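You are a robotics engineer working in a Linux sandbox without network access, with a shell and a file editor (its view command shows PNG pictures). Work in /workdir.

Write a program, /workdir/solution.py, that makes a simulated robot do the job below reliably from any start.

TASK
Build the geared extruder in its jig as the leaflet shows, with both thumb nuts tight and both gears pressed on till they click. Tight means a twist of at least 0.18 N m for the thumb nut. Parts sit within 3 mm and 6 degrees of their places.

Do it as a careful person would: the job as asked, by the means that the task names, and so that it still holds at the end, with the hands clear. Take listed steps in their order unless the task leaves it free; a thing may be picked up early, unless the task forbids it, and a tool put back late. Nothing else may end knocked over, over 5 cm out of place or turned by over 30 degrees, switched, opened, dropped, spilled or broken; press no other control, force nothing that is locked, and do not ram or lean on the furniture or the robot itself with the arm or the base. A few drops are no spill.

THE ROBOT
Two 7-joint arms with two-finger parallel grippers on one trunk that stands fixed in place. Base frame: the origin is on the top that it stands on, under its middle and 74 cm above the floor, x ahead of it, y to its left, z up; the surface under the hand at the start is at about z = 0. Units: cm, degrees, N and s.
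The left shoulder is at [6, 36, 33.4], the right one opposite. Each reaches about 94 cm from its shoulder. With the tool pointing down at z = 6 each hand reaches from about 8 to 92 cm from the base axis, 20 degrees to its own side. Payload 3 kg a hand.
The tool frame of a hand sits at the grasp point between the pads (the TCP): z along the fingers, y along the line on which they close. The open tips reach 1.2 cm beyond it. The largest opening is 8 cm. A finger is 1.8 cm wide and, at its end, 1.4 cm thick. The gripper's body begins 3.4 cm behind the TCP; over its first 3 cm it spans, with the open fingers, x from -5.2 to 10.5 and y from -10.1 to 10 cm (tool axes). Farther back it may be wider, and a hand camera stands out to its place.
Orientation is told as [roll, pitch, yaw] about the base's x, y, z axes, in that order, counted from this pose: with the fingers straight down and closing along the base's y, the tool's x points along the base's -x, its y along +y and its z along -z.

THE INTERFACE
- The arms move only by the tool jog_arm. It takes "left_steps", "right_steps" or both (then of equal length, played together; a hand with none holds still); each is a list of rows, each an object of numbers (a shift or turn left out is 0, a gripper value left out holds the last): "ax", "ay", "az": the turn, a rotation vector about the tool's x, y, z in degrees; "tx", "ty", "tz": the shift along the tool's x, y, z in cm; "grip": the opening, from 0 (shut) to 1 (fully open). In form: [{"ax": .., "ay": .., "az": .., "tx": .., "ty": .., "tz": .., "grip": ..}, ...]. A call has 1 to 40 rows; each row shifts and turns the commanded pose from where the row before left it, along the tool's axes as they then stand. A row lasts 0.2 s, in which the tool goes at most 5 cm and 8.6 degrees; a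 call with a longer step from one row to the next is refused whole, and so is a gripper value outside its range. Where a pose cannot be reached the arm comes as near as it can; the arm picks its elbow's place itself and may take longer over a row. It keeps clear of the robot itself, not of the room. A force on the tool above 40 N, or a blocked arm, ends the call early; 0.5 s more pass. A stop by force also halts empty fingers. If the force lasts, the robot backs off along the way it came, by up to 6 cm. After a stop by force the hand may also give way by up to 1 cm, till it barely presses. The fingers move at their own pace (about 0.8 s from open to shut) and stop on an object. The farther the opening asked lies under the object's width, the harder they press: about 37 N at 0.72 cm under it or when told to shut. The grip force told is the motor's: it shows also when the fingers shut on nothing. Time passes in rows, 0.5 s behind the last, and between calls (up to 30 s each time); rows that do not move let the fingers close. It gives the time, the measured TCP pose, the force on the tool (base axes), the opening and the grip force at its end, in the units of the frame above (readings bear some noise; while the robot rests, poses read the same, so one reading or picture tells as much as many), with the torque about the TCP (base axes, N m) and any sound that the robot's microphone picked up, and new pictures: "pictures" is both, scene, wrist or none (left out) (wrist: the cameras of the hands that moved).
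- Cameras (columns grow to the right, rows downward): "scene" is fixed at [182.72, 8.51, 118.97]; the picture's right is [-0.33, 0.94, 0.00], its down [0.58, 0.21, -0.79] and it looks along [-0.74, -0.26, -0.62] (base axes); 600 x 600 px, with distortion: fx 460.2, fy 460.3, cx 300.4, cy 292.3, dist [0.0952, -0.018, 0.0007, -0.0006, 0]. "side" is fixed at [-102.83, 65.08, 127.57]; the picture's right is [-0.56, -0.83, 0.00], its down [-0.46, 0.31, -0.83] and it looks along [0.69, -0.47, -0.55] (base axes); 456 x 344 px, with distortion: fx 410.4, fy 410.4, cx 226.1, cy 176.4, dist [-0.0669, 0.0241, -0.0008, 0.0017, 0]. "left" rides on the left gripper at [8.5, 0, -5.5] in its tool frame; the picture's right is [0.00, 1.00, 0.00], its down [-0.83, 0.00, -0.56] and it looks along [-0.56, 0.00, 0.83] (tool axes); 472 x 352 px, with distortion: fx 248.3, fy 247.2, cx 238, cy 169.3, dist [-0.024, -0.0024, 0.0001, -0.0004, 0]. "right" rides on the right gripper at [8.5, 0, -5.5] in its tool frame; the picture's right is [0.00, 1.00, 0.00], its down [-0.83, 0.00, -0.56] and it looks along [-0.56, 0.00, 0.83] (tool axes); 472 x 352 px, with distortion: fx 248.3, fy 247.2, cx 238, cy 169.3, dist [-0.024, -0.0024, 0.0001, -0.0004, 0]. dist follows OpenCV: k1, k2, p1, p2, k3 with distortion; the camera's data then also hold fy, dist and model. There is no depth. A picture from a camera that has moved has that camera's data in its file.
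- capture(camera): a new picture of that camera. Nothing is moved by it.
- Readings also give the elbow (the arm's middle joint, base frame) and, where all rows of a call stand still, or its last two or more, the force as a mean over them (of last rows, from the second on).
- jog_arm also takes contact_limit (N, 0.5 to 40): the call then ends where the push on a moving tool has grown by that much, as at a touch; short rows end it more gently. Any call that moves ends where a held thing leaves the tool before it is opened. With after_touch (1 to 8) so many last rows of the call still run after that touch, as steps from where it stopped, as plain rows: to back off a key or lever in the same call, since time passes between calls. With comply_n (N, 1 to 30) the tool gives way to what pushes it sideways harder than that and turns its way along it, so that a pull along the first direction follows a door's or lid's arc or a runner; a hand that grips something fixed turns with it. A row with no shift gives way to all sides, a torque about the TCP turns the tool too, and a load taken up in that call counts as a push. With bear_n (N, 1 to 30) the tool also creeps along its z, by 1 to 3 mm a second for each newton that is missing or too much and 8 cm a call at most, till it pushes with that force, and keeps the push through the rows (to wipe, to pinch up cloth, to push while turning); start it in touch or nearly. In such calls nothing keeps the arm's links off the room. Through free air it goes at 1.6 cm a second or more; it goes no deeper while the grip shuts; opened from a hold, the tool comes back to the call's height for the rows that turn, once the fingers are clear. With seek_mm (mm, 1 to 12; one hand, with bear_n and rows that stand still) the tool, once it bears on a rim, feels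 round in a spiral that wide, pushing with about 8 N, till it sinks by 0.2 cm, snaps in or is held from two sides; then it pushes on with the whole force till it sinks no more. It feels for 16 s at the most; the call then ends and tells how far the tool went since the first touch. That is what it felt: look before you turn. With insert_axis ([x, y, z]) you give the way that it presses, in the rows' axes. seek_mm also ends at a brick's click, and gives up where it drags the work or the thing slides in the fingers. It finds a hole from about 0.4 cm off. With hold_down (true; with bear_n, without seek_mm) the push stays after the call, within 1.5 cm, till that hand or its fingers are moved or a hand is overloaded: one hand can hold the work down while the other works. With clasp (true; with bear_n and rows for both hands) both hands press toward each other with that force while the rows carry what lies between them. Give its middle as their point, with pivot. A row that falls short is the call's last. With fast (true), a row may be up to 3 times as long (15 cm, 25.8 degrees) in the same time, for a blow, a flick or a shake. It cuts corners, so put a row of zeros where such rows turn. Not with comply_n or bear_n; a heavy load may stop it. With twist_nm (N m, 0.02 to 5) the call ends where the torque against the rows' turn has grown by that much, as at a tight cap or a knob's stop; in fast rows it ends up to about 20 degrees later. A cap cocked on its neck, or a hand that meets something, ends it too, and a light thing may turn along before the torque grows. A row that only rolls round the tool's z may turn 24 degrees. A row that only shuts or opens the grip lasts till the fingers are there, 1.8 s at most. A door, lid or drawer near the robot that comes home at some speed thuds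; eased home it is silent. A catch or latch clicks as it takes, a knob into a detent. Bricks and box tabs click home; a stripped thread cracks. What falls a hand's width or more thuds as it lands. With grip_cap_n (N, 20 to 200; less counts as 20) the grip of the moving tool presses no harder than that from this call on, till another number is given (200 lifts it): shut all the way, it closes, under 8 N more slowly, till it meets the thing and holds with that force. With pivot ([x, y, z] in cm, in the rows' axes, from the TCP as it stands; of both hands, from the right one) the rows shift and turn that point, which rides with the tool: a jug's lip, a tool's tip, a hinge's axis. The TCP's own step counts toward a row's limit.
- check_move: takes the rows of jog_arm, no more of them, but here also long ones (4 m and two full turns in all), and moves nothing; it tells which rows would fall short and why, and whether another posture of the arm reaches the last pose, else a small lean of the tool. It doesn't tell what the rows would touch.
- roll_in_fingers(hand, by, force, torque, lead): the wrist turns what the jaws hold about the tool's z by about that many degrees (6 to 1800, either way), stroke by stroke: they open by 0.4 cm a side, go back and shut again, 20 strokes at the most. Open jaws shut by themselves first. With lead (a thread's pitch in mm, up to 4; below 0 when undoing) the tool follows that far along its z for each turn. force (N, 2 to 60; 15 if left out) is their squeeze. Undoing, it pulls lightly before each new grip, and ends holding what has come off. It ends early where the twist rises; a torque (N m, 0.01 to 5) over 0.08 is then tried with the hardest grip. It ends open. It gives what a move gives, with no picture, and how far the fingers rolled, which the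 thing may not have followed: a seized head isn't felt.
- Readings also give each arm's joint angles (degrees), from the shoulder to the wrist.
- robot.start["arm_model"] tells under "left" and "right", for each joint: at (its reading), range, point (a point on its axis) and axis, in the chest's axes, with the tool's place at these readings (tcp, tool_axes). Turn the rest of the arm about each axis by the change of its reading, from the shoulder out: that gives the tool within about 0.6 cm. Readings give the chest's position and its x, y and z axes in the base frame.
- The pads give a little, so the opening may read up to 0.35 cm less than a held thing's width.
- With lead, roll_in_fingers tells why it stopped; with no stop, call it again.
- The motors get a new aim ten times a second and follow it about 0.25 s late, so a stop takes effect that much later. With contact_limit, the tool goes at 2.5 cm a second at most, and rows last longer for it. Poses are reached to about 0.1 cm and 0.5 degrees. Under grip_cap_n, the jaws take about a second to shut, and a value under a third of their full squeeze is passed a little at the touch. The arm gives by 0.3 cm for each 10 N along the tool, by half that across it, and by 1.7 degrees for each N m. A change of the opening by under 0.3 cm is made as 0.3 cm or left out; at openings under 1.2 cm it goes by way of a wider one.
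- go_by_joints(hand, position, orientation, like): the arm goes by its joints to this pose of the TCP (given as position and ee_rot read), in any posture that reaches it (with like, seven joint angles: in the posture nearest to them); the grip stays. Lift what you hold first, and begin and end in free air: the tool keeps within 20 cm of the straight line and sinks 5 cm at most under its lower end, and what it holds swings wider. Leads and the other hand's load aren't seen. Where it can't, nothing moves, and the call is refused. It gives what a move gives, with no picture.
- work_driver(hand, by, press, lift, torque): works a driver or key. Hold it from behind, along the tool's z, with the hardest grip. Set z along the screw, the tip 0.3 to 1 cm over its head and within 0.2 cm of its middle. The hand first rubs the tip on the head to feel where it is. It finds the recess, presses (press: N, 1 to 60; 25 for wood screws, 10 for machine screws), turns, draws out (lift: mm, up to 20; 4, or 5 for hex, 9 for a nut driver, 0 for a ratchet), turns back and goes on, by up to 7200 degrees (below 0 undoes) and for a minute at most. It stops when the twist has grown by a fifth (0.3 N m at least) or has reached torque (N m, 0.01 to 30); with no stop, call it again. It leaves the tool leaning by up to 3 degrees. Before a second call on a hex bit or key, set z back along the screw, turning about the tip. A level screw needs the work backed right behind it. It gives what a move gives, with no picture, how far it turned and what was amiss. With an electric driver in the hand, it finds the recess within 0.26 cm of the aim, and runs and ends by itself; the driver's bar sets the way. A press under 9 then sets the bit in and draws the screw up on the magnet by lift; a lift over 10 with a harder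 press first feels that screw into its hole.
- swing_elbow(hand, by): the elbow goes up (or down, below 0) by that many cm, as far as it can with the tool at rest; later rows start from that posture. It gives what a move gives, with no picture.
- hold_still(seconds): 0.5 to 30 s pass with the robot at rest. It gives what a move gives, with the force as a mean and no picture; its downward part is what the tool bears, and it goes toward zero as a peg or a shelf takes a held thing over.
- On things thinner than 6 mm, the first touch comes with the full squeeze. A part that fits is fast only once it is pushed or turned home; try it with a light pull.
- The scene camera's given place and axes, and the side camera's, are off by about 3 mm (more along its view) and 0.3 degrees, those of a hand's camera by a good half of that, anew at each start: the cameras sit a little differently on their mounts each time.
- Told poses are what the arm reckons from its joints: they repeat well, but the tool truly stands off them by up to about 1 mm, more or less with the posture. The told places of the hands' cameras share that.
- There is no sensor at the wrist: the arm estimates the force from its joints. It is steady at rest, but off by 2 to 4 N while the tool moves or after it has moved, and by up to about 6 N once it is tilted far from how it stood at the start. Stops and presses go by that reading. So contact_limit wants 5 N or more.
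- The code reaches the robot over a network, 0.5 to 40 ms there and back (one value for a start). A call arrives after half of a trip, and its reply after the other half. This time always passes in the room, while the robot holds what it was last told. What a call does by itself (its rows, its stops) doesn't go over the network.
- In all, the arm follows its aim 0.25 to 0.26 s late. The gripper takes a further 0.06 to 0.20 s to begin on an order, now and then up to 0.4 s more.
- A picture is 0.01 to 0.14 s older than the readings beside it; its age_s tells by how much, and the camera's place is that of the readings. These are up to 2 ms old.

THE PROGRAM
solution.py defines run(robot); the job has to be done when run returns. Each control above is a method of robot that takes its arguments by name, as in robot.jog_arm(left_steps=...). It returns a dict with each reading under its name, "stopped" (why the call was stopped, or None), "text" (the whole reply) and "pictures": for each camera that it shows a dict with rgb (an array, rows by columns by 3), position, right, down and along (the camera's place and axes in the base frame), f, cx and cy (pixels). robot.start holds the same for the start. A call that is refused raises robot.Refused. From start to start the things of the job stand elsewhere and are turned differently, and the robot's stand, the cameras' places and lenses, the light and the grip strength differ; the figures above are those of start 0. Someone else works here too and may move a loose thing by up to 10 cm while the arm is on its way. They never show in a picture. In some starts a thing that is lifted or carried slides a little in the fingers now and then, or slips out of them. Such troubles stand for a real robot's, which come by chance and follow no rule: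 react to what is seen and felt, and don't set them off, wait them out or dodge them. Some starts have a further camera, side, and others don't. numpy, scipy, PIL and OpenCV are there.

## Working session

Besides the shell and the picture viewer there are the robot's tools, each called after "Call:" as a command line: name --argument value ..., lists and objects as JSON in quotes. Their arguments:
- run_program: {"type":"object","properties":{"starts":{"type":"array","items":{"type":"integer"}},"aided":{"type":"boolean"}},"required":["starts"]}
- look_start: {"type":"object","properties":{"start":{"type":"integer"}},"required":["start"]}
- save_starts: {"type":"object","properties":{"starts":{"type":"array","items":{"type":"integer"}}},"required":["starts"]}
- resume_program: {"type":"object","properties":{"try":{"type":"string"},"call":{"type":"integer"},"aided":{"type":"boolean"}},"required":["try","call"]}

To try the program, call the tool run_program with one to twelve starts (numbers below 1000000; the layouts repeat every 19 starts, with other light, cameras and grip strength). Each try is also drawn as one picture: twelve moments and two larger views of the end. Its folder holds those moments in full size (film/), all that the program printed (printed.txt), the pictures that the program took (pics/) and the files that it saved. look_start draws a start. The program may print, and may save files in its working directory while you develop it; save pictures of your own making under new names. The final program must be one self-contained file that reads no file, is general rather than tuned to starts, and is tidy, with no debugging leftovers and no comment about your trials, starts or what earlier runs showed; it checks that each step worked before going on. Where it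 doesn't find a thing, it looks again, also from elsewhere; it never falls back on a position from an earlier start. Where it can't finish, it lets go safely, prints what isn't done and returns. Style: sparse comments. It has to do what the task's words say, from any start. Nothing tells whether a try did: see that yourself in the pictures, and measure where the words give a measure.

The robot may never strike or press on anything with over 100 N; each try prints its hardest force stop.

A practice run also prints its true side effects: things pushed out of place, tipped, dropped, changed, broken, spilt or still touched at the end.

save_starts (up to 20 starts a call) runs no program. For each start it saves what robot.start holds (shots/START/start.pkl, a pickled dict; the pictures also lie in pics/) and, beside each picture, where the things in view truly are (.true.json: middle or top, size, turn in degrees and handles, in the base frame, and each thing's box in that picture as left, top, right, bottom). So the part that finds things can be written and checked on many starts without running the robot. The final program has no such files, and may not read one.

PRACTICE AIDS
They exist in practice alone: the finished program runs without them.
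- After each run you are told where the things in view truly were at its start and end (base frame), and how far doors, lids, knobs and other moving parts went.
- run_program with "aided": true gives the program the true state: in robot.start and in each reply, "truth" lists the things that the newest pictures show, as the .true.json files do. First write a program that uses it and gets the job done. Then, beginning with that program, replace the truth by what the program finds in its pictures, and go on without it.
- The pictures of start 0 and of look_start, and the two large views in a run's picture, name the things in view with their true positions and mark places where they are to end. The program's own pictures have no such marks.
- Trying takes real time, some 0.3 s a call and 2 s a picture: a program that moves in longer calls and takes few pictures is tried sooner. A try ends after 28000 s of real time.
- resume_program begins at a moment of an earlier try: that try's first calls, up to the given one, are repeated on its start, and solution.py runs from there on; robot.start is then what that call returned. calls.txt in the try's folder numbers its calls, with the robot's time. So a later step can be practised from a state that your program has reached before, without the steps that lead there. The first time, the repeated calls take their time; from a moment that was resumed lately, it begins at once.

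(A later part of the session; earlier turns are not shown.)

```bash
cd /workdir; cat dev/p1_geom.py dev/p2_kit.py
```

```text
"""Builds the geared extruder in its jig, guided by the two wrist cameras. Units: cm, degrees, N."""
from collections import namedtuple
from functools import lru_cache, partial
from itertools import product

import cv2
import numpy as np
from scipy.spatial import ConvexHull
from scipy.spatial.transform import Rotation

EX, EY, EZ = np.eye(3)
DOWN = np.diag([-1.0, 1.0, -1.0])


# ---------------------------------------------------------------- poses

def rot(vector):
    return Rotation.from_rotvec(np.asarray(vector, float), degrees=True).as_matrix()


def rotvec(R):
    return Rotation.from_matrix(R[:3, :3]).as_rotvec(degrees=True)


def pose(p=(0, 0, 0), R=None, yaw=0.0):
    T = np.eye(4)
    T[:3, :3] = rot(EZ * yaw) if R is None else R
    T[:3, 3] = p
    return T


def inv(T):
    return pose(-T[:3, :3].T @ T[:3, 3], T[:3, :3].T)


def apply(T, points):
    return np.asarray(points, float) @ T[:3, :3].T + T[:3, 3]


def apply_each(poses, points):
    return points @ poses[:, :3, :3].transpose(0, 2, 1) + poses[:, None, :3, 3]


def shifted(T, shift):
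    return pose(T[:3, 3] + shift, T[:3, :3])


def norm(v):
    return np.linalg.norm(v, axis=-1)


def unit(v):
    return v / np.maximum(norm(v)[..., None], 1e-9)


def wrap(angle, period=360.0):
    return (angle + period / 2) % period - period / 2


def yaw_of(T):
    return np.degrees(np.arctan2(T[1, 0] - T[0, 1], T[0, 0] + T[1, 1]))


def angle_between(a, b):
    return np.degrees(np.arctan2(norm(np.cross(a, b)), np.dot(a, b)))


def swing(a, b):
    """The shortest rotation that takes direction a to direction b."""
    return rot(unit(np.cross(a, b) + 1e-8 * EX) * angle_between(a, b))


def best_of(scored):
    return max(scored, key=lambda item: item[0], default=(0.0, None))


def blend(A, B, s):
    return pose(A[:3, 3] + s * (B[:3, 3] - A[:3, 3]), A[:3, :3] @ rot(s * rotvec(inv(A) @ B)))


# ---------------------------------------------------------------- shapes

def circle(radius, n, x=0.0, y=0.0, phase=0.0):
    a = np.radians(phase) + np.arange(n) * 2 * np.pi / n
    return np.c_[x + radius * np.cos(a), y + radius * np.sin(a)]


def rectangle(x0, x1, y0, y1):
    return np.array([[x0, y0], [x1, y0], [x1, y1], [x0, y1]], float)


def level(outline, z):
    return np.c_[outline, np.full(len(outline), z)]


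class Shape:
    """A union of convex solids, with the edges by which a camera sees it."""

    def __init__(self, spacing=0.15):
        self.spacing = spacing
        self.solids, self.tinted, self.barrels, self.starts = [], [], [], []
        self.points = self.tangents = self.normals = self.corners = self.wire = np.zeros((0, 3))
        self.offsets = np.zeros(0)

    def _edge(self, points, tangents):
        self.points = np.r_[self.points, points]
        self.tangents = np.r_[self.tangents, np.broadcast_to(unit(tangents), points.shape)]

    def _run(self, a, b):
        n = max(1, int(norm(b - a) / self.spacing + 0.37))
        return a + (b - a) * ((np.arange(n) + 0.8) / (n + 0.6))[:, None]

    def line(self, a, b):
        a, b = np.asarray(a, float), np.asarray(b, float)
        self._edge(self._run(a, b), b - a)

    def loop(self, corners):
        for a, b in zip(corners, np.roll(corners, -1, 0)):
            self.line(a, b)

    def ring(self, radius, z, x=0.0, y=0.0, at=np.eye(4)):
        n = max(8, int(2 * np.pi * radius / self.spacing + 0.37))
        points = apply(at, level(circle(radius, n, x, y), z))
        self._edge(points, np.roll(points, -1, 0) - np.roll(points, 1, 0))

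    def prism(self, outline, z0, z1, at=np.eye(4), edges="tbs", tint=False):
        """Edges: t(op), b(ottom), s(ides). A tinted solid has the colour that marks the part."""
        low, high = apply(at, level(outline, z0)), apply(at, level(outline, z1))
        up = at[:3, 2]
        normals = np.r_[unit(np.cross(np.roll(low, -1, 0) - low, up)), [up, -up]]
        offsets = np.sum(normals * np.r_[low, high[:1], low[:1]], 1)
        self.solids.append((normals, offsets, np.r_[low, high]))
        self.tinted.append(tint)
        self.starts.append(len(self.normals))
        self.normals, self.offsets = np.r_[self.normals, normals], np.r_[self.offsets, offsets]
        self.corners = np.r_[self.corners, low, high]
        ends = zip(np.r_[high, low, high], np.r_[np.roll(high, 1, 0), np.roll(low, 1, 0), low])
        self.wire = np.concatenate([self.wire] + [np.linspace(a, b, 2 + int(norm(b - a) / 0.4)) for a, b in ends])
        self.wire = self.wire[np.unique(np.round(self.wire / 0.15), axis=0, return_index=True)[1]]
        if "t" in edges:
            self.loop(high)
        if "b" in edges:
            self.loop(low)
        if "s" in edges:
            for a, b in zip(low, high):
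                self.line(a, b)

    def box(self, x0, x1, y0, y1, z0, z1, **options):
        self.prism(rectangle(x0, x1, y0, y1), z0, z1, **options)

    def cylinder(self, radius, z0, z1, x=0.0, y=0.0, at=np.eye(4), edges="tbs", tint=False):
        self.prism(circle(radius, 12 if radius < 0.7 else 24, x, y), z0, z1, at, "", tint)
        if "t" in edges:
            self.ring(radius, z1, x, y, at)
        if "b" in edges:
            self.ring(radius, z0, x, y, at)
        if "s" in edges:
            self.barrels.append((self._run(*apply(at, [[x, y, z0], [x, y, z1]])), at[:3, 2], radius))

    def edges_from(self, eye):
        points, tangents = [self.points], [self.tangents]
        for core, axis, radius in self.barrels:
            out = eye - core[0]
            out = out - axis * (out @ axis)
            c = min(radius / max(norm(out), 1e-6), 1.0)
            for side in (1, -1):
                points.append(core + radius * (c * unit(out) + side * np.sqrt(1 - c * c) * np.cross(axis, unit(out))))
                tangents.append(np.broadcast_to(axis, core.shape))
        return np.concatenate(points), np.concatenate(tangents)

    def hides(self, points, eye, grow=-0.015):
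        room = self.offsets + grow - points @ self.normals.T
        rate = (eye - points) @ self.normals.T
        t = room / np.where(np.abs(rate) < 1e-9, 1e-9, rate)
        enter = np.maximum.reduceat(np.where(rate <= -1e-9, t, 0), self.starts, 1)
        leave = np.minimum.reduceat(np.where(rate > -1e-9, t, 1), self.starts, 1)
        return (enter.clip(0) < leave.clip(None, 1)).any(1)

    def cast(self, eye, rays, solid=None):
        """How far along each ray each solid (or the given one) is met; infinite where it is missed."""
        normals, offsets, starts = (self.normals, self.offsets, self.starts) if solid is None else (*solid[:2], [0])
        rate = rays @ normals.T
        t = (offsets - normals @ eye) / np.where(np.abs(rate) < 1e-9, 1e-9, rate)
        enter = np.maximum.reduceat(np.where(rate <= -1e-9, t, 0), starts, -1)
        leave = np.minimum.reduceat(np.where(rate > -1e-9, t, np.inf), starts, -1)
        return np.where((enter < leave) & (enter > 0), enter, np.inf)

    def distance(self, points):
        """About how far each point is outside the shape; below zero inside it."""
        return np.maximum.reduceat(points @ self.normals.T - self.offsets, self.starts, -1).min(-1)

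    def middle(self):
        return (self.corners.min(0) + self.corners.max(0)) / 2

    def half_turns(self):
        """The turns that leave the bulk of the shape where it is."""
        bulk = max((corners for _, _, corners in self.solids), key=lambda corners: np.ptp(corners, axis=0).prod())
        return [pose(bulk.mean(0), rot(axis * 180)) @ pose(-bulk.mean(0)) for axis in np.eye(3)]

    def radius(self):
        return norm(self.corners - self.middle()).max()


# ---------------------------------------------------------------- the kit
# The kit's axes: origin under the frame's middle, x toward the motor's end, y toward FRONT.

BOARD = 0.8
DECK, POST_TOP, STUD_TOP, COVER_TOP = 2.2, 4.4, 5.65, 5.0
MOTOR_X, SHAFT_X, STUDS_X = 3.19, -1.31, (-6.52, 6.61)
PIVOT, SOCKET, IDLER_PIN = (-3.71, -2.1), (-1.81, 2.25), (0.32, 2.1)
ALONG_X, ALONG_Y = pose(R=rot(EY * 90)), pose(R=rot(EX * -90))


def frame_shape():
    s = Shape(0.2)
    s.box(-7.77, 0.97, -2.96, 2.96, 0, DECK, edges="")
    s.box(5.41, 7.77, -2.96, 2.96, 0, DECK, edges="")
    for y in (-2.96, 2.21):
        s.box(0.9, 5.5, y, y + 0.75, 0, DECK, edges="")
    s.box(0.9, 5.5, -2.3, 2.3, 0, 0.5, edges="")
    s.loop(level(rectangle(-7.77, 7.77, -2.96, 2.96), DECK))
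    s.loop(level(rectangle(0.97, 5.41, -2.21, 2.21), DECK))
    s.cylinder(1.495, DECK, 2.6, SHAFT_X, edges="t")
    s.ring(1.235, 2.6, SHAFT_X)
    x, y = SOCKET
    s.box(x - 0.93, x + 0.93, y - 0.73, y + 0.73, DECK, 2.71, edges="t")
    s.loop(level(rectangle(x - 0.77, x + 0.77, y - 0.57, y + 0.57), 2.71))
    for x in STUDS_X:
        s.cylinder(0.795, DECK, POST_TOP, x)
        s.cylinder(0.3, POST_TOP, STUD_TOP, x, edges="s")
    s.cylinder(0.3, DECK, 3.55, *PIVOT, edges="s")
    s.cylinder(0.2, 3.55, 3.7, *PIVOT, edges="t")
    s.box(-7.27, -6.88, 1.2, 2.82, DECK, 3.24, edges="ts")
    for y in (1.24, 2.77):
        s.box(-6.88, -5.06, y - 0.08, y + 0.08, DECK, 2.61, edges="t")
    return s


def board_shape():
    s = Shape(0.5)
    s.box(-34, 34, -24.5, 9.5, -BOARD, 0, edges="t")
    for x0, x1, y0, y1 in ((13.9, 19.1, -1.6, 3.6), (21.4, 23.6, -17.9, -16.1)):
        for wall in ((x0, x1, y0, y0 + 0.3), (x0, x1, y1 - 0.3, y1), (x0, x0 + 0.3, y0, y1), (x1 - 0.3, x1, y0, y1)):
            s.box(*wall, 0, 0.45, edges="t")
    s.box(21.2, 22.8, 0.3, 1.7, 0, 0.9, edges="t")
    for y in (3.2, -2.6):
        s.box(26.2, 29.6, y - 0.35, y + 0.35, 0, 0.8, edges="t")
    for x in (-4.4, 4.4):
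        s.box(x - 0.4, x + 0.4, -17.8, -12.2, 0, 1.0, edges="t")
    for x in (-8.45, 6.1):
        for y in (-3.65, 1.6):
            s.box(x, x + 2.35, y, y + 2.05, 0, 0.7, edges="")
    s.cylinder(0.89, 0, 0.9, 16.5, -9)
    for x in (22.5, 28):
        s.cylinder(0.6, 0, 0.8, x, -9)
        s.cylinder(0.3, 0.8, 1.4, x, -9)
    for x, y in ((-23.5, 2), (-16.5, 2), (-16.5, -6), (-24, -14)):
        s.cylinder(0.28, 0, 0.6, x, y)
    return s


def leaflet_shape():
    """Origin at the middle of its lower edge; it leans back toward -y."""
    s = Shape(0.6)
    s.box(-21, 21, -29.7, 0, -0.4, 0, at=pose(R=rot(EX * -62)), edges="t")
    return s


def finger_shape(gap):
    """The fingers, in the tool's axes."""
    s = Shape()
    for turn in spins(2):
        at = turn @ pose(EY * gap / 2, np.c_[EY, EZ, EX])
        s.box(0, 1.5, -0.55, 1.2, -0.9, 0.9, at=at, edges="")
        s.prism(np.array([[0.8, -3.4], [2.7, -3.4], [2.7, -2], [1.5, -0.2], [0.5, -0.5]]), -1.05, 1.05, at, "")
    return s


def motor_shape():
    s = Shape()
    a, c = 1.99, 1.86
    outline = np.array([[a, -c], [a, c], [c, a], [-c, a], [-a, c], [-a, -c], [-c, -a], [c, -a]])
    s.prism(outline, 0.06, 0.95, edges="b")
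    s.prism(outline, 0.95, 3.05, tint=True)
    s.prism(outline, 3.05, 3.76, edges="t")
    s.cylinder(1.08, 3.76, 4.04, edges="t")
    s.cylinder(0.245, 4.04, 6.35, edges="ts")
    for x, y in rectangle(-1.55, 1.55, -1.55, 1.55):
        s.ring(0.13, 3.87, x, y)
    return s


def bearing_shape():
    s = Shape(0.12)
    s.cylinder(1.19, 0, 0.8)
    s.cylinder(0.98, -0.004, 0.804, edges="", tint=True)
    s.cylinder(0.6, -0.008, 0.808, edges="")
    for z in (0, 0.8):
        for radius in (0.98, 0.6, 0.39):
            s.ring(radius, z)
    return s


def shaft_shape():
    s = Shape(0.1)
    s.cylinder(0.385, 0, 0.9, edges="bs")
    s.cylinder(0.6, 0.9, 1.9, tint=True)
    s.cylinder(0.385, 1.9, 4.8, edges="ts")
    return s


def idler_shape():
    s = Shape(0.12)
    s.box(-0.7, 0.7, -0.69, 6.4, 0, 0.8, tint=True)
    s.box(-0.7, 0.58, 5.3, 6.38, 0.8, 1.99, edges="ts", tint=True)
    s.cylinder(0.372, 0.8, 1.7, *IDLER_PIN, edges="bs")
    s.cylinder(0.3, 1.7, 1.82, *IDLER_PIN, edges="t")
    for z in (0, 0.8):
        s.ring(0.325, z)
    return s


def guide_shape():
    s = Shape(0.1)
    s.box(-0.7, 0.7, -0.5, 0.5, 0, 2.0, tint=True)
    fitting = shifted(ALONG_Y, (-0.25, 0, 1.24))
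    s.cylinder(0.44, 0.5, 1.15, at=fitting, edges="s")
    s.cylinder(0.32, 1.15, 1.53, at=fitting, edges="ts", tint=True)
    return s


def spring_shape():
    s = Shape(0.1)
    s.cylinder(0.55, -1.0, 1.0, at=ALONG_X, tint=True)
    return s


def cover_shape():
    s = Shape(0.2)
    s.box(-7.8, 7.8, -2.2, 2.2, 0, 0.6)
    for x, radius in ((STUDS_X[0], 0.37), (STUDS_X[1], 0.37), (SHAFT_X, 0.47), (MOTOR_X, 1.2)):
        s.cylinder(radius, 0, 0.6, x, edges="t")
    return s


def nut_shape():
    s = Shape(0.12)
    s.cylinder(0.7, 0, 0.5, edges="bs", tint=True)
    s.cylinder(1.3, 0.5, 1.5, tint=True)
    for z in (0, 1.5):
        s.ring(0.32, z)
    return s


def gear_shape(teeth, root, tip, hub, bore):
    s = Shape(0.13)
    s.cylinder(root, 0, 1.0, edges="", tint=True)
    s.cylinder(hub, 1.0, 2.1, edges="ts", tint=True)
    for z in (0, 2.1):
        s.ring(bore, z)
    tooth = np.array([[root - 0.03, -0.19], [tip, -0.05], [tip, 0.05], [root - 0.03, 0.19]])
    for i in range(teeth):
        at = pose(yaw=360 * i / teeth)
        s.prism(tooth, 0, 1.0, at, edges="", tint=True)
        for z, flank in product((0, 1.0), (tooth[:2], tooth[2:])):
            s.line(*apply(at, level(flank, z)))
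    return s


def spins(n, axis=EZ):
    return [pose(R=rot(axis * 360 * i / n)) for i in range(n)]


class Kind:
    """A kind of part. A grip is (middle, closing axis, width, half sizes of the gripped faces, cost)."""

    def __init__(self, name, shape, colour, period=360, yaws=24, alike=None, grips=(), fallen=(), squat=True):
        self.name, self.shape, self.colour, self.grips = name, shape, colour, grips
        self.sure = 0.3 if any(shape.tinted) else 0.2
        self.period, self.alike = period, alike or spins(1)
        self.upright = [rot(EZ * period * i / yaws) for i in range(yaws)]
        self.rests = [np.eye(3)] + [rot(turn) for turn in fallen]
        self.leans = [rot(S[:3, 0] * 15) for S in spins(4)] if squat else []  # from these it falls back to rest
        self.fallen = [S[:3, :3] @ rest for rest in self.rests[1:] for S in spins(24)]

    def tilt(self, T, other):
        """The angle between the part's main axis in two poses."""
        axis = 0 if self.colour == "coil" else 2
        return min(angle_between((T @ S)[:3, axis], other[:3, axis]) for S in self.alike)

    def levelled(self, T):
        """The nearest pose in which the part would rest on a level surface."""
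        ups = [(T @ S)[:3, :3] @ rest.T @ EZ for S in self.alike for rest in self.rests]
        return turned(self.shape, T, swing(max(ups, key=lambda up: up[2]), EZ) @ T[:3, :3])


ON_SIDE, OVER = EY * 90, EY * 180
FRAME = Kind("frame", frame_shape(), "grey", yaws=72)
KIT_BOARD = Kind("board", board_shape(), None)
LEAFLET = Kind("leaflet", leaflet_shape(), None)
MOTOR = Kind("motor", motor_shape(), "black", 90, 9, spins(4),
             [((0, 0, 2.8), EY, 4.2, (0.9, 0, 0.95), 0)]
             + [((0, 0, 5.5), S[:3, 1], 0.5, (0, 0, 0.8), 5) for S in spins(16)[:4]], [ON_SIDE])
BEARING = Kind("bearing", bearing_shape(), "red", 0, 1,
               [S @ F for S in spins(24) for F in (pose(), pose(EZ * 0.8, rot(OVER)))],
               [((0, 0, 0.4), EY, 2.4, (0, 0, 0.4), 0)], [ON_SIDE])
SHAFT = Kind("drive shaft", shaft_shape(), "yellow", 0, 1, spins(24),
             [((0, 0, 3.6), EY, 0.77, (0, 0, 0.9), 0)], [ON_SIDE], squat=False)
IDLER = Kind("idler arm", idler_shape(), "red", 360, 36, None,
             [((0, 0, 0.4), EX, 1.4, (0, 0.7, 0.4), 0), ((0, 2.6, 0.4), EX, 1.4, (0, 0.9, 0.4), 0.3),
              ((-0.06, 5.85, 1.4), EY, 1.1, (0.6, 0, 0.6), 1.5), ((0, 2.85, 0.4), EY, 7.1, (0.7, 0, 0.4), 4)],
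             [ON_SIDE, -ON_SIDE, OVER])
GUIDE = Kind("filament guide", guide_shape(), "green and blue", 360, 24, None,
             [((0, 0, 1.4), EX, 1.4, (0, 0.5, 0.6), 0), ((0, 0, 0.6), EX, 1.4, (0, 0.5, 0.6), 0.5),
              ((-0.25, 0.55, 1.25), EY, 2.1, (0.3, 0, 0.3), 1.0)], [ON_SIDE, -ON_SIDE, EX * 90, OVER])
SPRING = Kind("spring", spring_shape(), "coil", 180, 18, [S @ F for S in spins(24, EX) for F in spins(2)],
              [((0, 0, 0), EX, 2.2, (0, 0.45, 0.45), 0), ((0, 0, 0), EY, 1.2, (0.9, 0, 0), 0)], [ON_SIDE])
COVER = Kind("cover plate", cover_shape(), "clear", 360, 72, None,
             [((x, 0, 0.3), EY, 4.4, (0.9, 0, 0.3), 0.4 * abs(x)) for x in (0.6, -4, 4, -6.6, 6.6)], squat=False)
NUT = Kind("thumb nut", nut_shape(), "black", 0, 1, spins(24),
           [((0, 0, 1.0), EY, 2.6, (0, 0, 0.5), 0), ((0, 0, 0.25), EY, 1.4, (0, 0, 0.25), 3)], [ON_SIDE, OVER])
PINION = Kind("small gear", gear_shape(11, 0.88, 1.28, 0.75, 0.26), "yellow", 360 / 11, 4, spins(11),
              [((0, 0, 1.55), EY, 1.5, (0, 0, 0.55), 0), ((0, 0, 0.5), EY, 2.5, (0, 0, 0.5), 3)], [ON_SIDE, OVER])
WHEEL = Kind("large gear", gear_shape(34, 3.17, 3.58, 1.2, 0.395), "orange", 360 / 34, 4, spins(34),
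             [((0, 0, 1.55), EY, 2.4, (0, 0, 0.55), 0), ((0, 0, 0.5), EY, 7.15, (0, 0, 0.5), 4)], [ON_SIDE, OVER])


class Body:
    def __init__(self, kind, T, shape=None):
        self.kind, self.shape, self.T = kind, shape or kind.shape, T
        self.seat = None  # its pose in the kit's axes, once it is built in
        self.worked = 0  # how often it was pressed or tightened where it is
        self.locked = False  # whether it has clicked home or withstood the twist

    def middle(self):
        return apply(self.T, self.shape.middle())
```

```bash
cd /workdir; cat dev/p3_vision.py
```

```text
# ---------------------------------------------------------------- vision

WOOD = np.array([190.0, 150.0, 97.0], np.float32)
BINS = 8


def ramp(x, zero, one):
    return np.clip((x - zero) / (one - zero), 0, 1)


def wood_colour(rgb):
    image = cv2.blur(rgb, (3, 3)).astype(np.float32)
    r, g, b = image.transpose(2, 0, 1)
    wood = (r > 1.08 * g) & (r < 1.7 * g) & (b < 0.85 * g) & (b > 0.4 * g) & (r > 1.5 * b) & (g > 0.7 * np.median(g))
    return np.median(image[wood], 0) if wood.mean() > 0.03 else None


def camera_of(picture):
    u, _, vt = np.linalg.svd(np.c_[picture["right"], picture["down"], picture["along"]])
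    return pose(picture["position"], u @ vt)


class View:
    """A wrist picture, white-balanced on the board's wood."""

    def __init__(self, picture, tool, gap, mount, wood):
        self.T = tool @ mount
        self.tool, self.fingers = tool, Body(None, tool, finger_shape(gap))
        self.focal = np.array([picture["f"], picture.get("fy", picture["f"])])
        self.centre = np.array([picture["cx"], picture["cy"]]) - 0.5
        self.lens = np.asarray(picture.get("dist", np.zeros(5)), float)
        self.image = cv2.GaussianBlur(picture["rgb"].astype(np.float32) * (WOOD / wood), (0, 0), 0.65)
        self.size = np.array(self.image.shape[1::-1])
        gx, gy = (cv2.Scharr(self.image, -1, *d) / 16 for d in ((1, 0), (0, 1)))
        self.noise = float(np.median(norm(gx)))
        slopes = np.array([norm(gx * x + gy * y) for x, y in circle(1, 2 * BINS)[:BINS].tolist()])
        excess = (slopes - np.roll(slopes, BINS // 2, 0) - self.noise).clip(0)
        self.edges = excess / (excess + 10)

    def _distort(self, xy):
        k1, k2, p1, p2, k3 = self.lens
        x, y = xy[..., 0], xy[..., 1]
        r = x * x + y * y
        g = 1 + r * (k1 + r * (k2 + r * k3))
        return np.stack([x * g + 2 * p1 * x * y + p2 * (r + 2 * x * x), y * g + p1 * (r + 2 * y * y) + 2 * p2 * x * y], -1)

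    def project(self, points):
        c = (points - self.T[:3, 3]) @ self.T[:3, :3]
        return self._distort((c[..., :2] / c[..., 2:].clip(0.5)).clip(-1.8, 1.8)) * self.focal + self.centre

    def depth(self, points):
        return (points - self.T[:3, 3]) @ self.T[:3, 2]

    def rays(self, pixels):
        seen = xy = (pixels - self.centre) / self.focal
        for _ in range(3):
            xy = xy + seen - self._distort(xy)
        return xy @ self.T[:3, :2].T + self.T[:3, 2]

    def on_level(self, pixel, z):
        ray = self.rays(pixel)
        return self.T[:3, 3] + ray * (z - self.T[2, 3]) / min(ray[2], -0.05)

    def shows(self, pixels, margin=4):
        return ((pixels >= margin) & (pixels < self.size - 1 - margin)).all(-1)

    def at(self, image, pixels):
        x, y = np.moveaxis(np.rint(pixels).astype(int).clip(0, self.size - 1), -1, 0)
        return image[y, x]

    def tint(self, colour):
        """How much each pixel has the colour, from 0 to 1."""
        r, g, b = self.image.transpose(2, 0, 1) + 4
        warm, blue = r / g, b / g
        if colour == "red":
            return ramp(warm, 1.35, 1.65) * ramp(blue, 0.6, 0.72)
        if colour == "orange":
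            return ramp(warm, 1.45, 1.75) * ramp(blue, 0.9, 0.78)
        if colour == "green and blue":
            return ramp(warm, 0.98, 0.82) * (ramp(blue, 1.05, 0.9) + ramp(blue, 1.2, 1.4))
        if colour == "black":
            return ramp(r, 135, 100) * np.maximum(ramp(blue, 0.66, 0.78), ramp(r, 70, 50)) * ramp(blue, 1.5, 1.3)
        if colour == "grey":
            return ramp(blue, 0.69, 0.76) * ramp(warm, 1.23, 1.16)
        if colour == "clear":
            film = ramp(blue, 0.66, 0.7) * ramp(blue, 0.88, 0.82) * ramp(warm, 1.26, 1.21)
            return cv2.morphologyEx(cv2.blur(film, (3, 3)), cv2.MORPH_OPEN, disc(5))
        yellow = ramp(blue, 0.58, 0.46) * ramp(warm, 0.9, 1.05) * ramp(warm, 1.95, 1.7)
        return cv2.morphologyEx(yellow, cv2.MORPH_CLOSE, disc(3)) if colour == "coil" else yellow

    def depth_map(self, bodies, box=None):
        """The depth at which the fingers or the bodies block each pixel."""
        box = np.array([[0, 0], self.size]) if box is None else box
        nearest = np.full(self.size[::-1], 1e3, np.float32)
        for body in [self.fingers, *bodies]:
            eye = apply(inv(body.T), self.T[:3, 3])
            for solid in body.shape.solids:
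                corners = apply(body.T, solid[2])
                pixels = self.project(corners) if self.depth(corners).min() > 0.5 else box
                x0, y0 = np.maximum(pixels.min(0) - 3, box[0]).astype(int)
                x1, y1 = np.minimum(pixels.max(0) + 4, box[1]).astype(int)
                if x0 < x1 and y0 < y1:
                    rays = self.rays(np.stack(np.meshgrid(np.arange(x0, x1), np.arange(y0, y1)), -1))
                    hit = body.shape.cast(eye, rays @ body.T[:3, :3], solid)[..., 0]
                    nearest[y0:y1, x0:x1] = np.minimum(nearest[y0:y1, x0:x1], hit)
        return cv2.erode(nearest, disc(2))

    def blobs(self, colour, z, least, most, known=()):
        """Where patches of the colour, of an area in this range, lie at height z."""
        mask = (self.tint(colour) > 0.5) & (cv2.erode(self.depth_map(known), disc(4)) > 999)
        found = []
        for darker in (np.inf, 80, 55) if colour == "black" else (np.inf,):
            patches = (mask & (self.image[..., 0] < darker)).astype(np.uint8)
            _, _, stats, centres = cv2.connectedComponentsWithStats(patches)
            for count, centre in zip(stats[1:, 4], centres[1:]):
                if count >= 12 and self.shows(centre, 5):
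                    p = self.on_level(centre, z)
                    if least < count * (self.depth(p) / self.focal[0]) ** 2 < most:
                        found.append(p)
        return found

    def nearest_edges(self, image, pixels, normals, reach):
        """The offset to the likeliest edge along each normal, and the trust in it."""
        steps = np.arange(-reach - 1, reach + 1.01, 0.5)
        profile = 0
        for side in (-1, 0, 1):
            grid = (pixels + side * normals[:, ::-1] * [1, -1])[:, None] + steps[:, None] * normals[:, None]
            profile = profile + np.atleast_3d(cv2.remap(image, grid.astype(np.float32), None, cv2.INTER_CUBIC)) / 3
        slope = norm(profile[:, 2:] - profile[:, :-2])
        steps, inner = steps[2:-2], slope[:, 1:-1]
        peak = (inner >= slope[:, 2:]) & (inner > slope[:, :-2])
        best = (peak * inner / (inner + 30) * np.exp(-0.5 * (steps / (0.7 * reach)) ** 2)).argmax(1)
        rows = np.arange(len(best))
        before, top, after = (slope[rows, best + i] for i in range(3))
        offset = steps[best] + 0.25 * ((before - after) / np.minimum(before - 2 * top + after, -1e-6)).clip(-1, 1)
        return offset, peak[rows, best] * ramp(top, 1.5 * self.noise + 1, 1.5 * self.noise + 9)


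def disc(radius):
    return cv2.getStructuringElement(cv2.MORPH_ELLIPSE, (2 * radius + 1,) * 2)


def lattice(reach, step):
    axes = [np.arange(-round(r / step), round(r / step) + 1) * step for r in reach]
    return np.stack(np.meshgrid(*axes), -1).reshape(-1, 3)


def thinned(array, most):
    return array[::len(array) // most + 1]


class Sight:
    """One kind of part near one place in one view, behind whatever else is known to be there."""

    def __init__(self, view, kind, place, others, slack=2.0):
        self.view, self.kind, self.shape = view, kind, kind.shape
        radius = 1.5 * (kind.shape.radius() + slack) * view.focal[0] / max(view.depth(place), 3)
        box = (view.project(place) + [[-radius], [radius]]).clip(0, view.size)
        self.blocked = view.depth_map(others, box)
        self.tint = view.tint(kind.colour) if any(kind.shape.tinted) else None

    def _clear(self, pixels, depth):
        return self.view.shows(pixels) & (0.98 * depth < self.view.at(self.blocked, pixels))

    def edges(self, T, most=2000):
        """The edge points in sight, their pixels and their normals in the picture."""
        eye = apply(inv(T), self.view.T[:3, 3])
        points, tangents = (thinned(a, most) for a in self.shape.edges_from(eye))
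        world = apply(T, points)
        pixels = self.view.project(world)
        along = self.view.project(apply(T, points + 0.01 * tangents)) - pixels
        normals = unit(along)[:, ::-1] * [1, -1]
        seen = self._clear(pixels, self.view.depth(world)) & ~self.shape.hides(points, eye)
        if self.kind.colour == "coil":
            rays = self.view.rays(np.stack([pixels + normals, pixels - normals])) @ T[:3, :3]
            seen &= np.isinf(self.shape.cast(eye, rays).min(-1)).any(0)
        return world[seen], pixels[seen], normals[seen]

    def share(self, T):
        """How much of the part is in the picture and not behind other things."""
        points = apply(T, thinned(self.shape.wire, 60))
        return self._clear(self.view.project(points), self.view.depth(points) - 0.5).mean()

    def _patches(self, T):
        """Pixels that should have the part's colour, and pixels round it that should not."""
        corners = self.view.project(apply(T, self.shape.corners))
        step = max(1.0, np.sqrt(np.prod(np.ptp(corners, axis=0) + 1)) / 22)
        low, high = corners.min(0) - 2 * step, corners.max(0) + 3 * step
        pixels = np.stack(np.meshgrid(*(np.arange(a, b, step) for a, b in zip(low, high))), -1)
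        hits = self.shape.cast(apply(inv(T), self.view.T[:3, 3]), self.view.rays(pixels) @ T[:3, :3])
        depth = hits.min(-1)
        solid = np.isfinite(depth)
        inside = solid & np.array(self.shape.tinted)[hits.argmin(-1)]
        around = (cv2.dilate(inside.astype(np.uint8), disc(2)) > 0) & ~inside
        clear = self._clear(pixels, np.where(solid, depth, self.view.depth(apply(T, self.shape.corners)).min()))
        return pixels[inside & clear], pixels[around & clear]

    def scores(self, T, shifts=np.zeros((1, 3))):
        """How well the picture bears out the pose under each shift (0 to 1), and the weight of that."""
        view = self.view
        _, pixels, normals = self.edges(T, 300)
        if len(pixels) < 12:
            return np.zeros(len(shifts)), 0.0
        middle = apply(T, self.shape.middle())
        moves = np.rint(view.project(middle + shifts) - view.project(middle))
        _, first, back = np.unique(moves @ [1, 4096], return_index=True, return_inverse=True)
        moves = moves[first][:, None]
        bins = np.rint(np.arctan2(normals[:, 1], normals[:, 0]) * BINS / np.pi).astype(int) % BINS
        x, y = np.moveaxis(np.rint(pixels + moves).astype(int).clip(0, view.size - 1), -1, 0)
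        score = view.edges[bins, y, x].mean(1)
        if self.tint is not None:
            inside, around = self._patches(T)
            if min(len(inside), len(around)) > 3:
                means = [view.at(self.tint, thinned(p, 120) + moves).mean(1) for p in (inside, around)]
                share = 0.45 * min(1.0, len(inside) / 60)
                score = (1 - share) * score + share * (means[0] - means[1])
        return score[back], len(pixels)


def match(sights, T, shifts=np.zeros((1, 3))):
    """The best of the shifted poses, with its score."""
    scores, weights = zip(*(s.scores(T, shifts) for s in sights))
    total = np.dot(weights, scores) / (sum(weights) + 5) - 0.002 * norm(shifts)
    return total.max(), shifted(T, shifts[total.argmax()])


def turned(shape, T, R):
    """The pose with the same middle and the orientation R."""
    return pose(apply(T, shape.middle()) - R @ shape.middle(), R)


def climb(sights, T, axes, free, turns=(16, 8, 4)):
    """Improves a pose by turns about the axes and by shifts along the free directions."""
    shape = sights[0].shape
    for turn in turns:
        step = 0.04 + 0.008 * turn
        shifts = lattice([4 * step * (i < len(free)) for i in range(3)], step)[:, :len(free)] @ np.array(free)
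        for _ in range(5):
            options = [np.eye(3)] + [rot(axis * turn * side) for axis in axes for side in (1, -1)]
            results = [match(sights, turned(shape, T, R @ T[:3, :3]), shifts) for R in options]
            best = int(np.argmax([r[0] - 0.003 * (i > 0) for i, r in enumerate(results)]))
            score, T = results[best]
            if best == 0:
                break
    return score, T


def edge_equations(sight, T, reach):
    """Offsets of the picture's edges from the model's, their weights and their change with a shift of each point."""
    view = sight.view
    world, pixels, normals = sight.edges(T)
    if len(world) < 8:
        return np.zeros((0, 3)), np.zeros(0), np.zeros(0), np.zeros((0, 3))
    image = cv2.GaussianBlur(sight.tint, (0, 0), 1) * 100 if sight.kind.colour == "coil" else view.image
    offset, trust = view.nearest_edges(image, pixels, normals, reach)
    slope = np.stack([np.sum((view.project(world + 1e-3 * e) - pixels) * normals, 1) for e in np.eye(3)], 1) / 1e-3
    return world, offset, trust / (1 + (offset / (0.4 * reach)) ** 2) ** 2, slope


def refine(sights, T, prior=None, spread=(1, 1, 1, 10, 10, 10), axes=np.eye(3), reaches=(3, 3, 2, 2, 1.5, 1.5)):
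    """Fits a pose to the edges, drawn to a prior with this spread along and about the axes.

    The arm's small errors are allowed for in all views but the last, which the result agrees with."""
    shape = sights[0].shape
    prior = T if prior is None else prior
    drift = np.zeros((len(sights), 3))
    stiffness = 1 / np.r_[spread, np.full(drift.size - 3, 0.03), np.full(3, 0.003)] ** 2
    for reach in reaches:
        middle = apply(T, shape.middle())
        away = np.r_[(middle - apply(prior, shape.middle())) @ axes, rotvec(T @ inv(prior)) @ axes, drift.ravel()]
        H, b = np.diag(stiffness), -stiffness * away
        for i, sight in enumerate(sights):
            world, offset, weight, slope = edge_equations(sight, shifted(T, drift[i]), reach)
            J = np.zeros((len(world), len(b)))
            J[:, :6] = np.c_[slope @ axes, np.radians(np.cross(world - middle, slope)) @ axes]
            J[:, 6 + 3 * i:9 + 3 * i] = slope
            H += J.T @ (J * weight[:, None])
            b += J.T @ (weight * offset)
        step = np.linalg.solve(H, b)
        T = shifted(turned(shape, T, rot(axes @ step[3:6]) @ T[:3, :3]), axes @ step[:3])
        drift += step[6:].reshape(-1, 3)
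    return T


def calibrate(views, T, mount):
    """Fits the camera's place on the hand together with the frame's pose, from views all round it."""
    sights = [Sight(view, FRAME, T[:3, 3], []) for view in views]
    stiffness = 1 / np.r_[[1, 1, 0.01, 0.01, 0.01, 5], [0.3] * 3, [0.3] * 3, [0.02] * 3 * len(views)] ** 2
    offsets = [match([sight], T, lattice((1.5, 1.5, 0), 0.06))[1][:3, 3] - T[:3, 3] for sight in sights]
    total = np.r_[np.zeros(12), np.ravel(offsets)]
    for reach in (4, 4, 3, 3, 2, 2, 1.5, 1.5):
        total[:6] = 0, 0, T[2, 3] - BOARD, *rotvec(swing(EZ, T[:3, 2]))
        H, b = np.diag(stiffness), -stiffness * total
        for i, sight in enumerate(sights):
            camera = sight.view.T = sight.view.tool @ mount
            own = slice(12 + 3 * i, 15 + 3 * i)
            world, offset, weight, slope = edge_equations(sight, shifted(T, total[own]), reach)
            J = np.zeros((len(world), len(b)))
            J[:, :6] = np.c_[slope, np.radians(np.cross(world - T[:3, 3], slope))]
            J[:, 6:9] = -slope @ camera[:3, :3]
            J[:, 9:12] = -np.radians(np.cross(world - camera[:3, 3], slope)) @ camera[:3, :3]
            J[:, own] = slope
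            H += J.T @ (J * weight[:, None])
            b += J.T @ (weight * offset)
        step = np.linalg.solve(H, b)
        total += step
        T = pose(T[:3, 3] + step[:3], rot(step[3:6]) @ T[:3, :3])
        mount = mount @ pose(step[6:9], rot(step[9:12]))
    return T, mount
```

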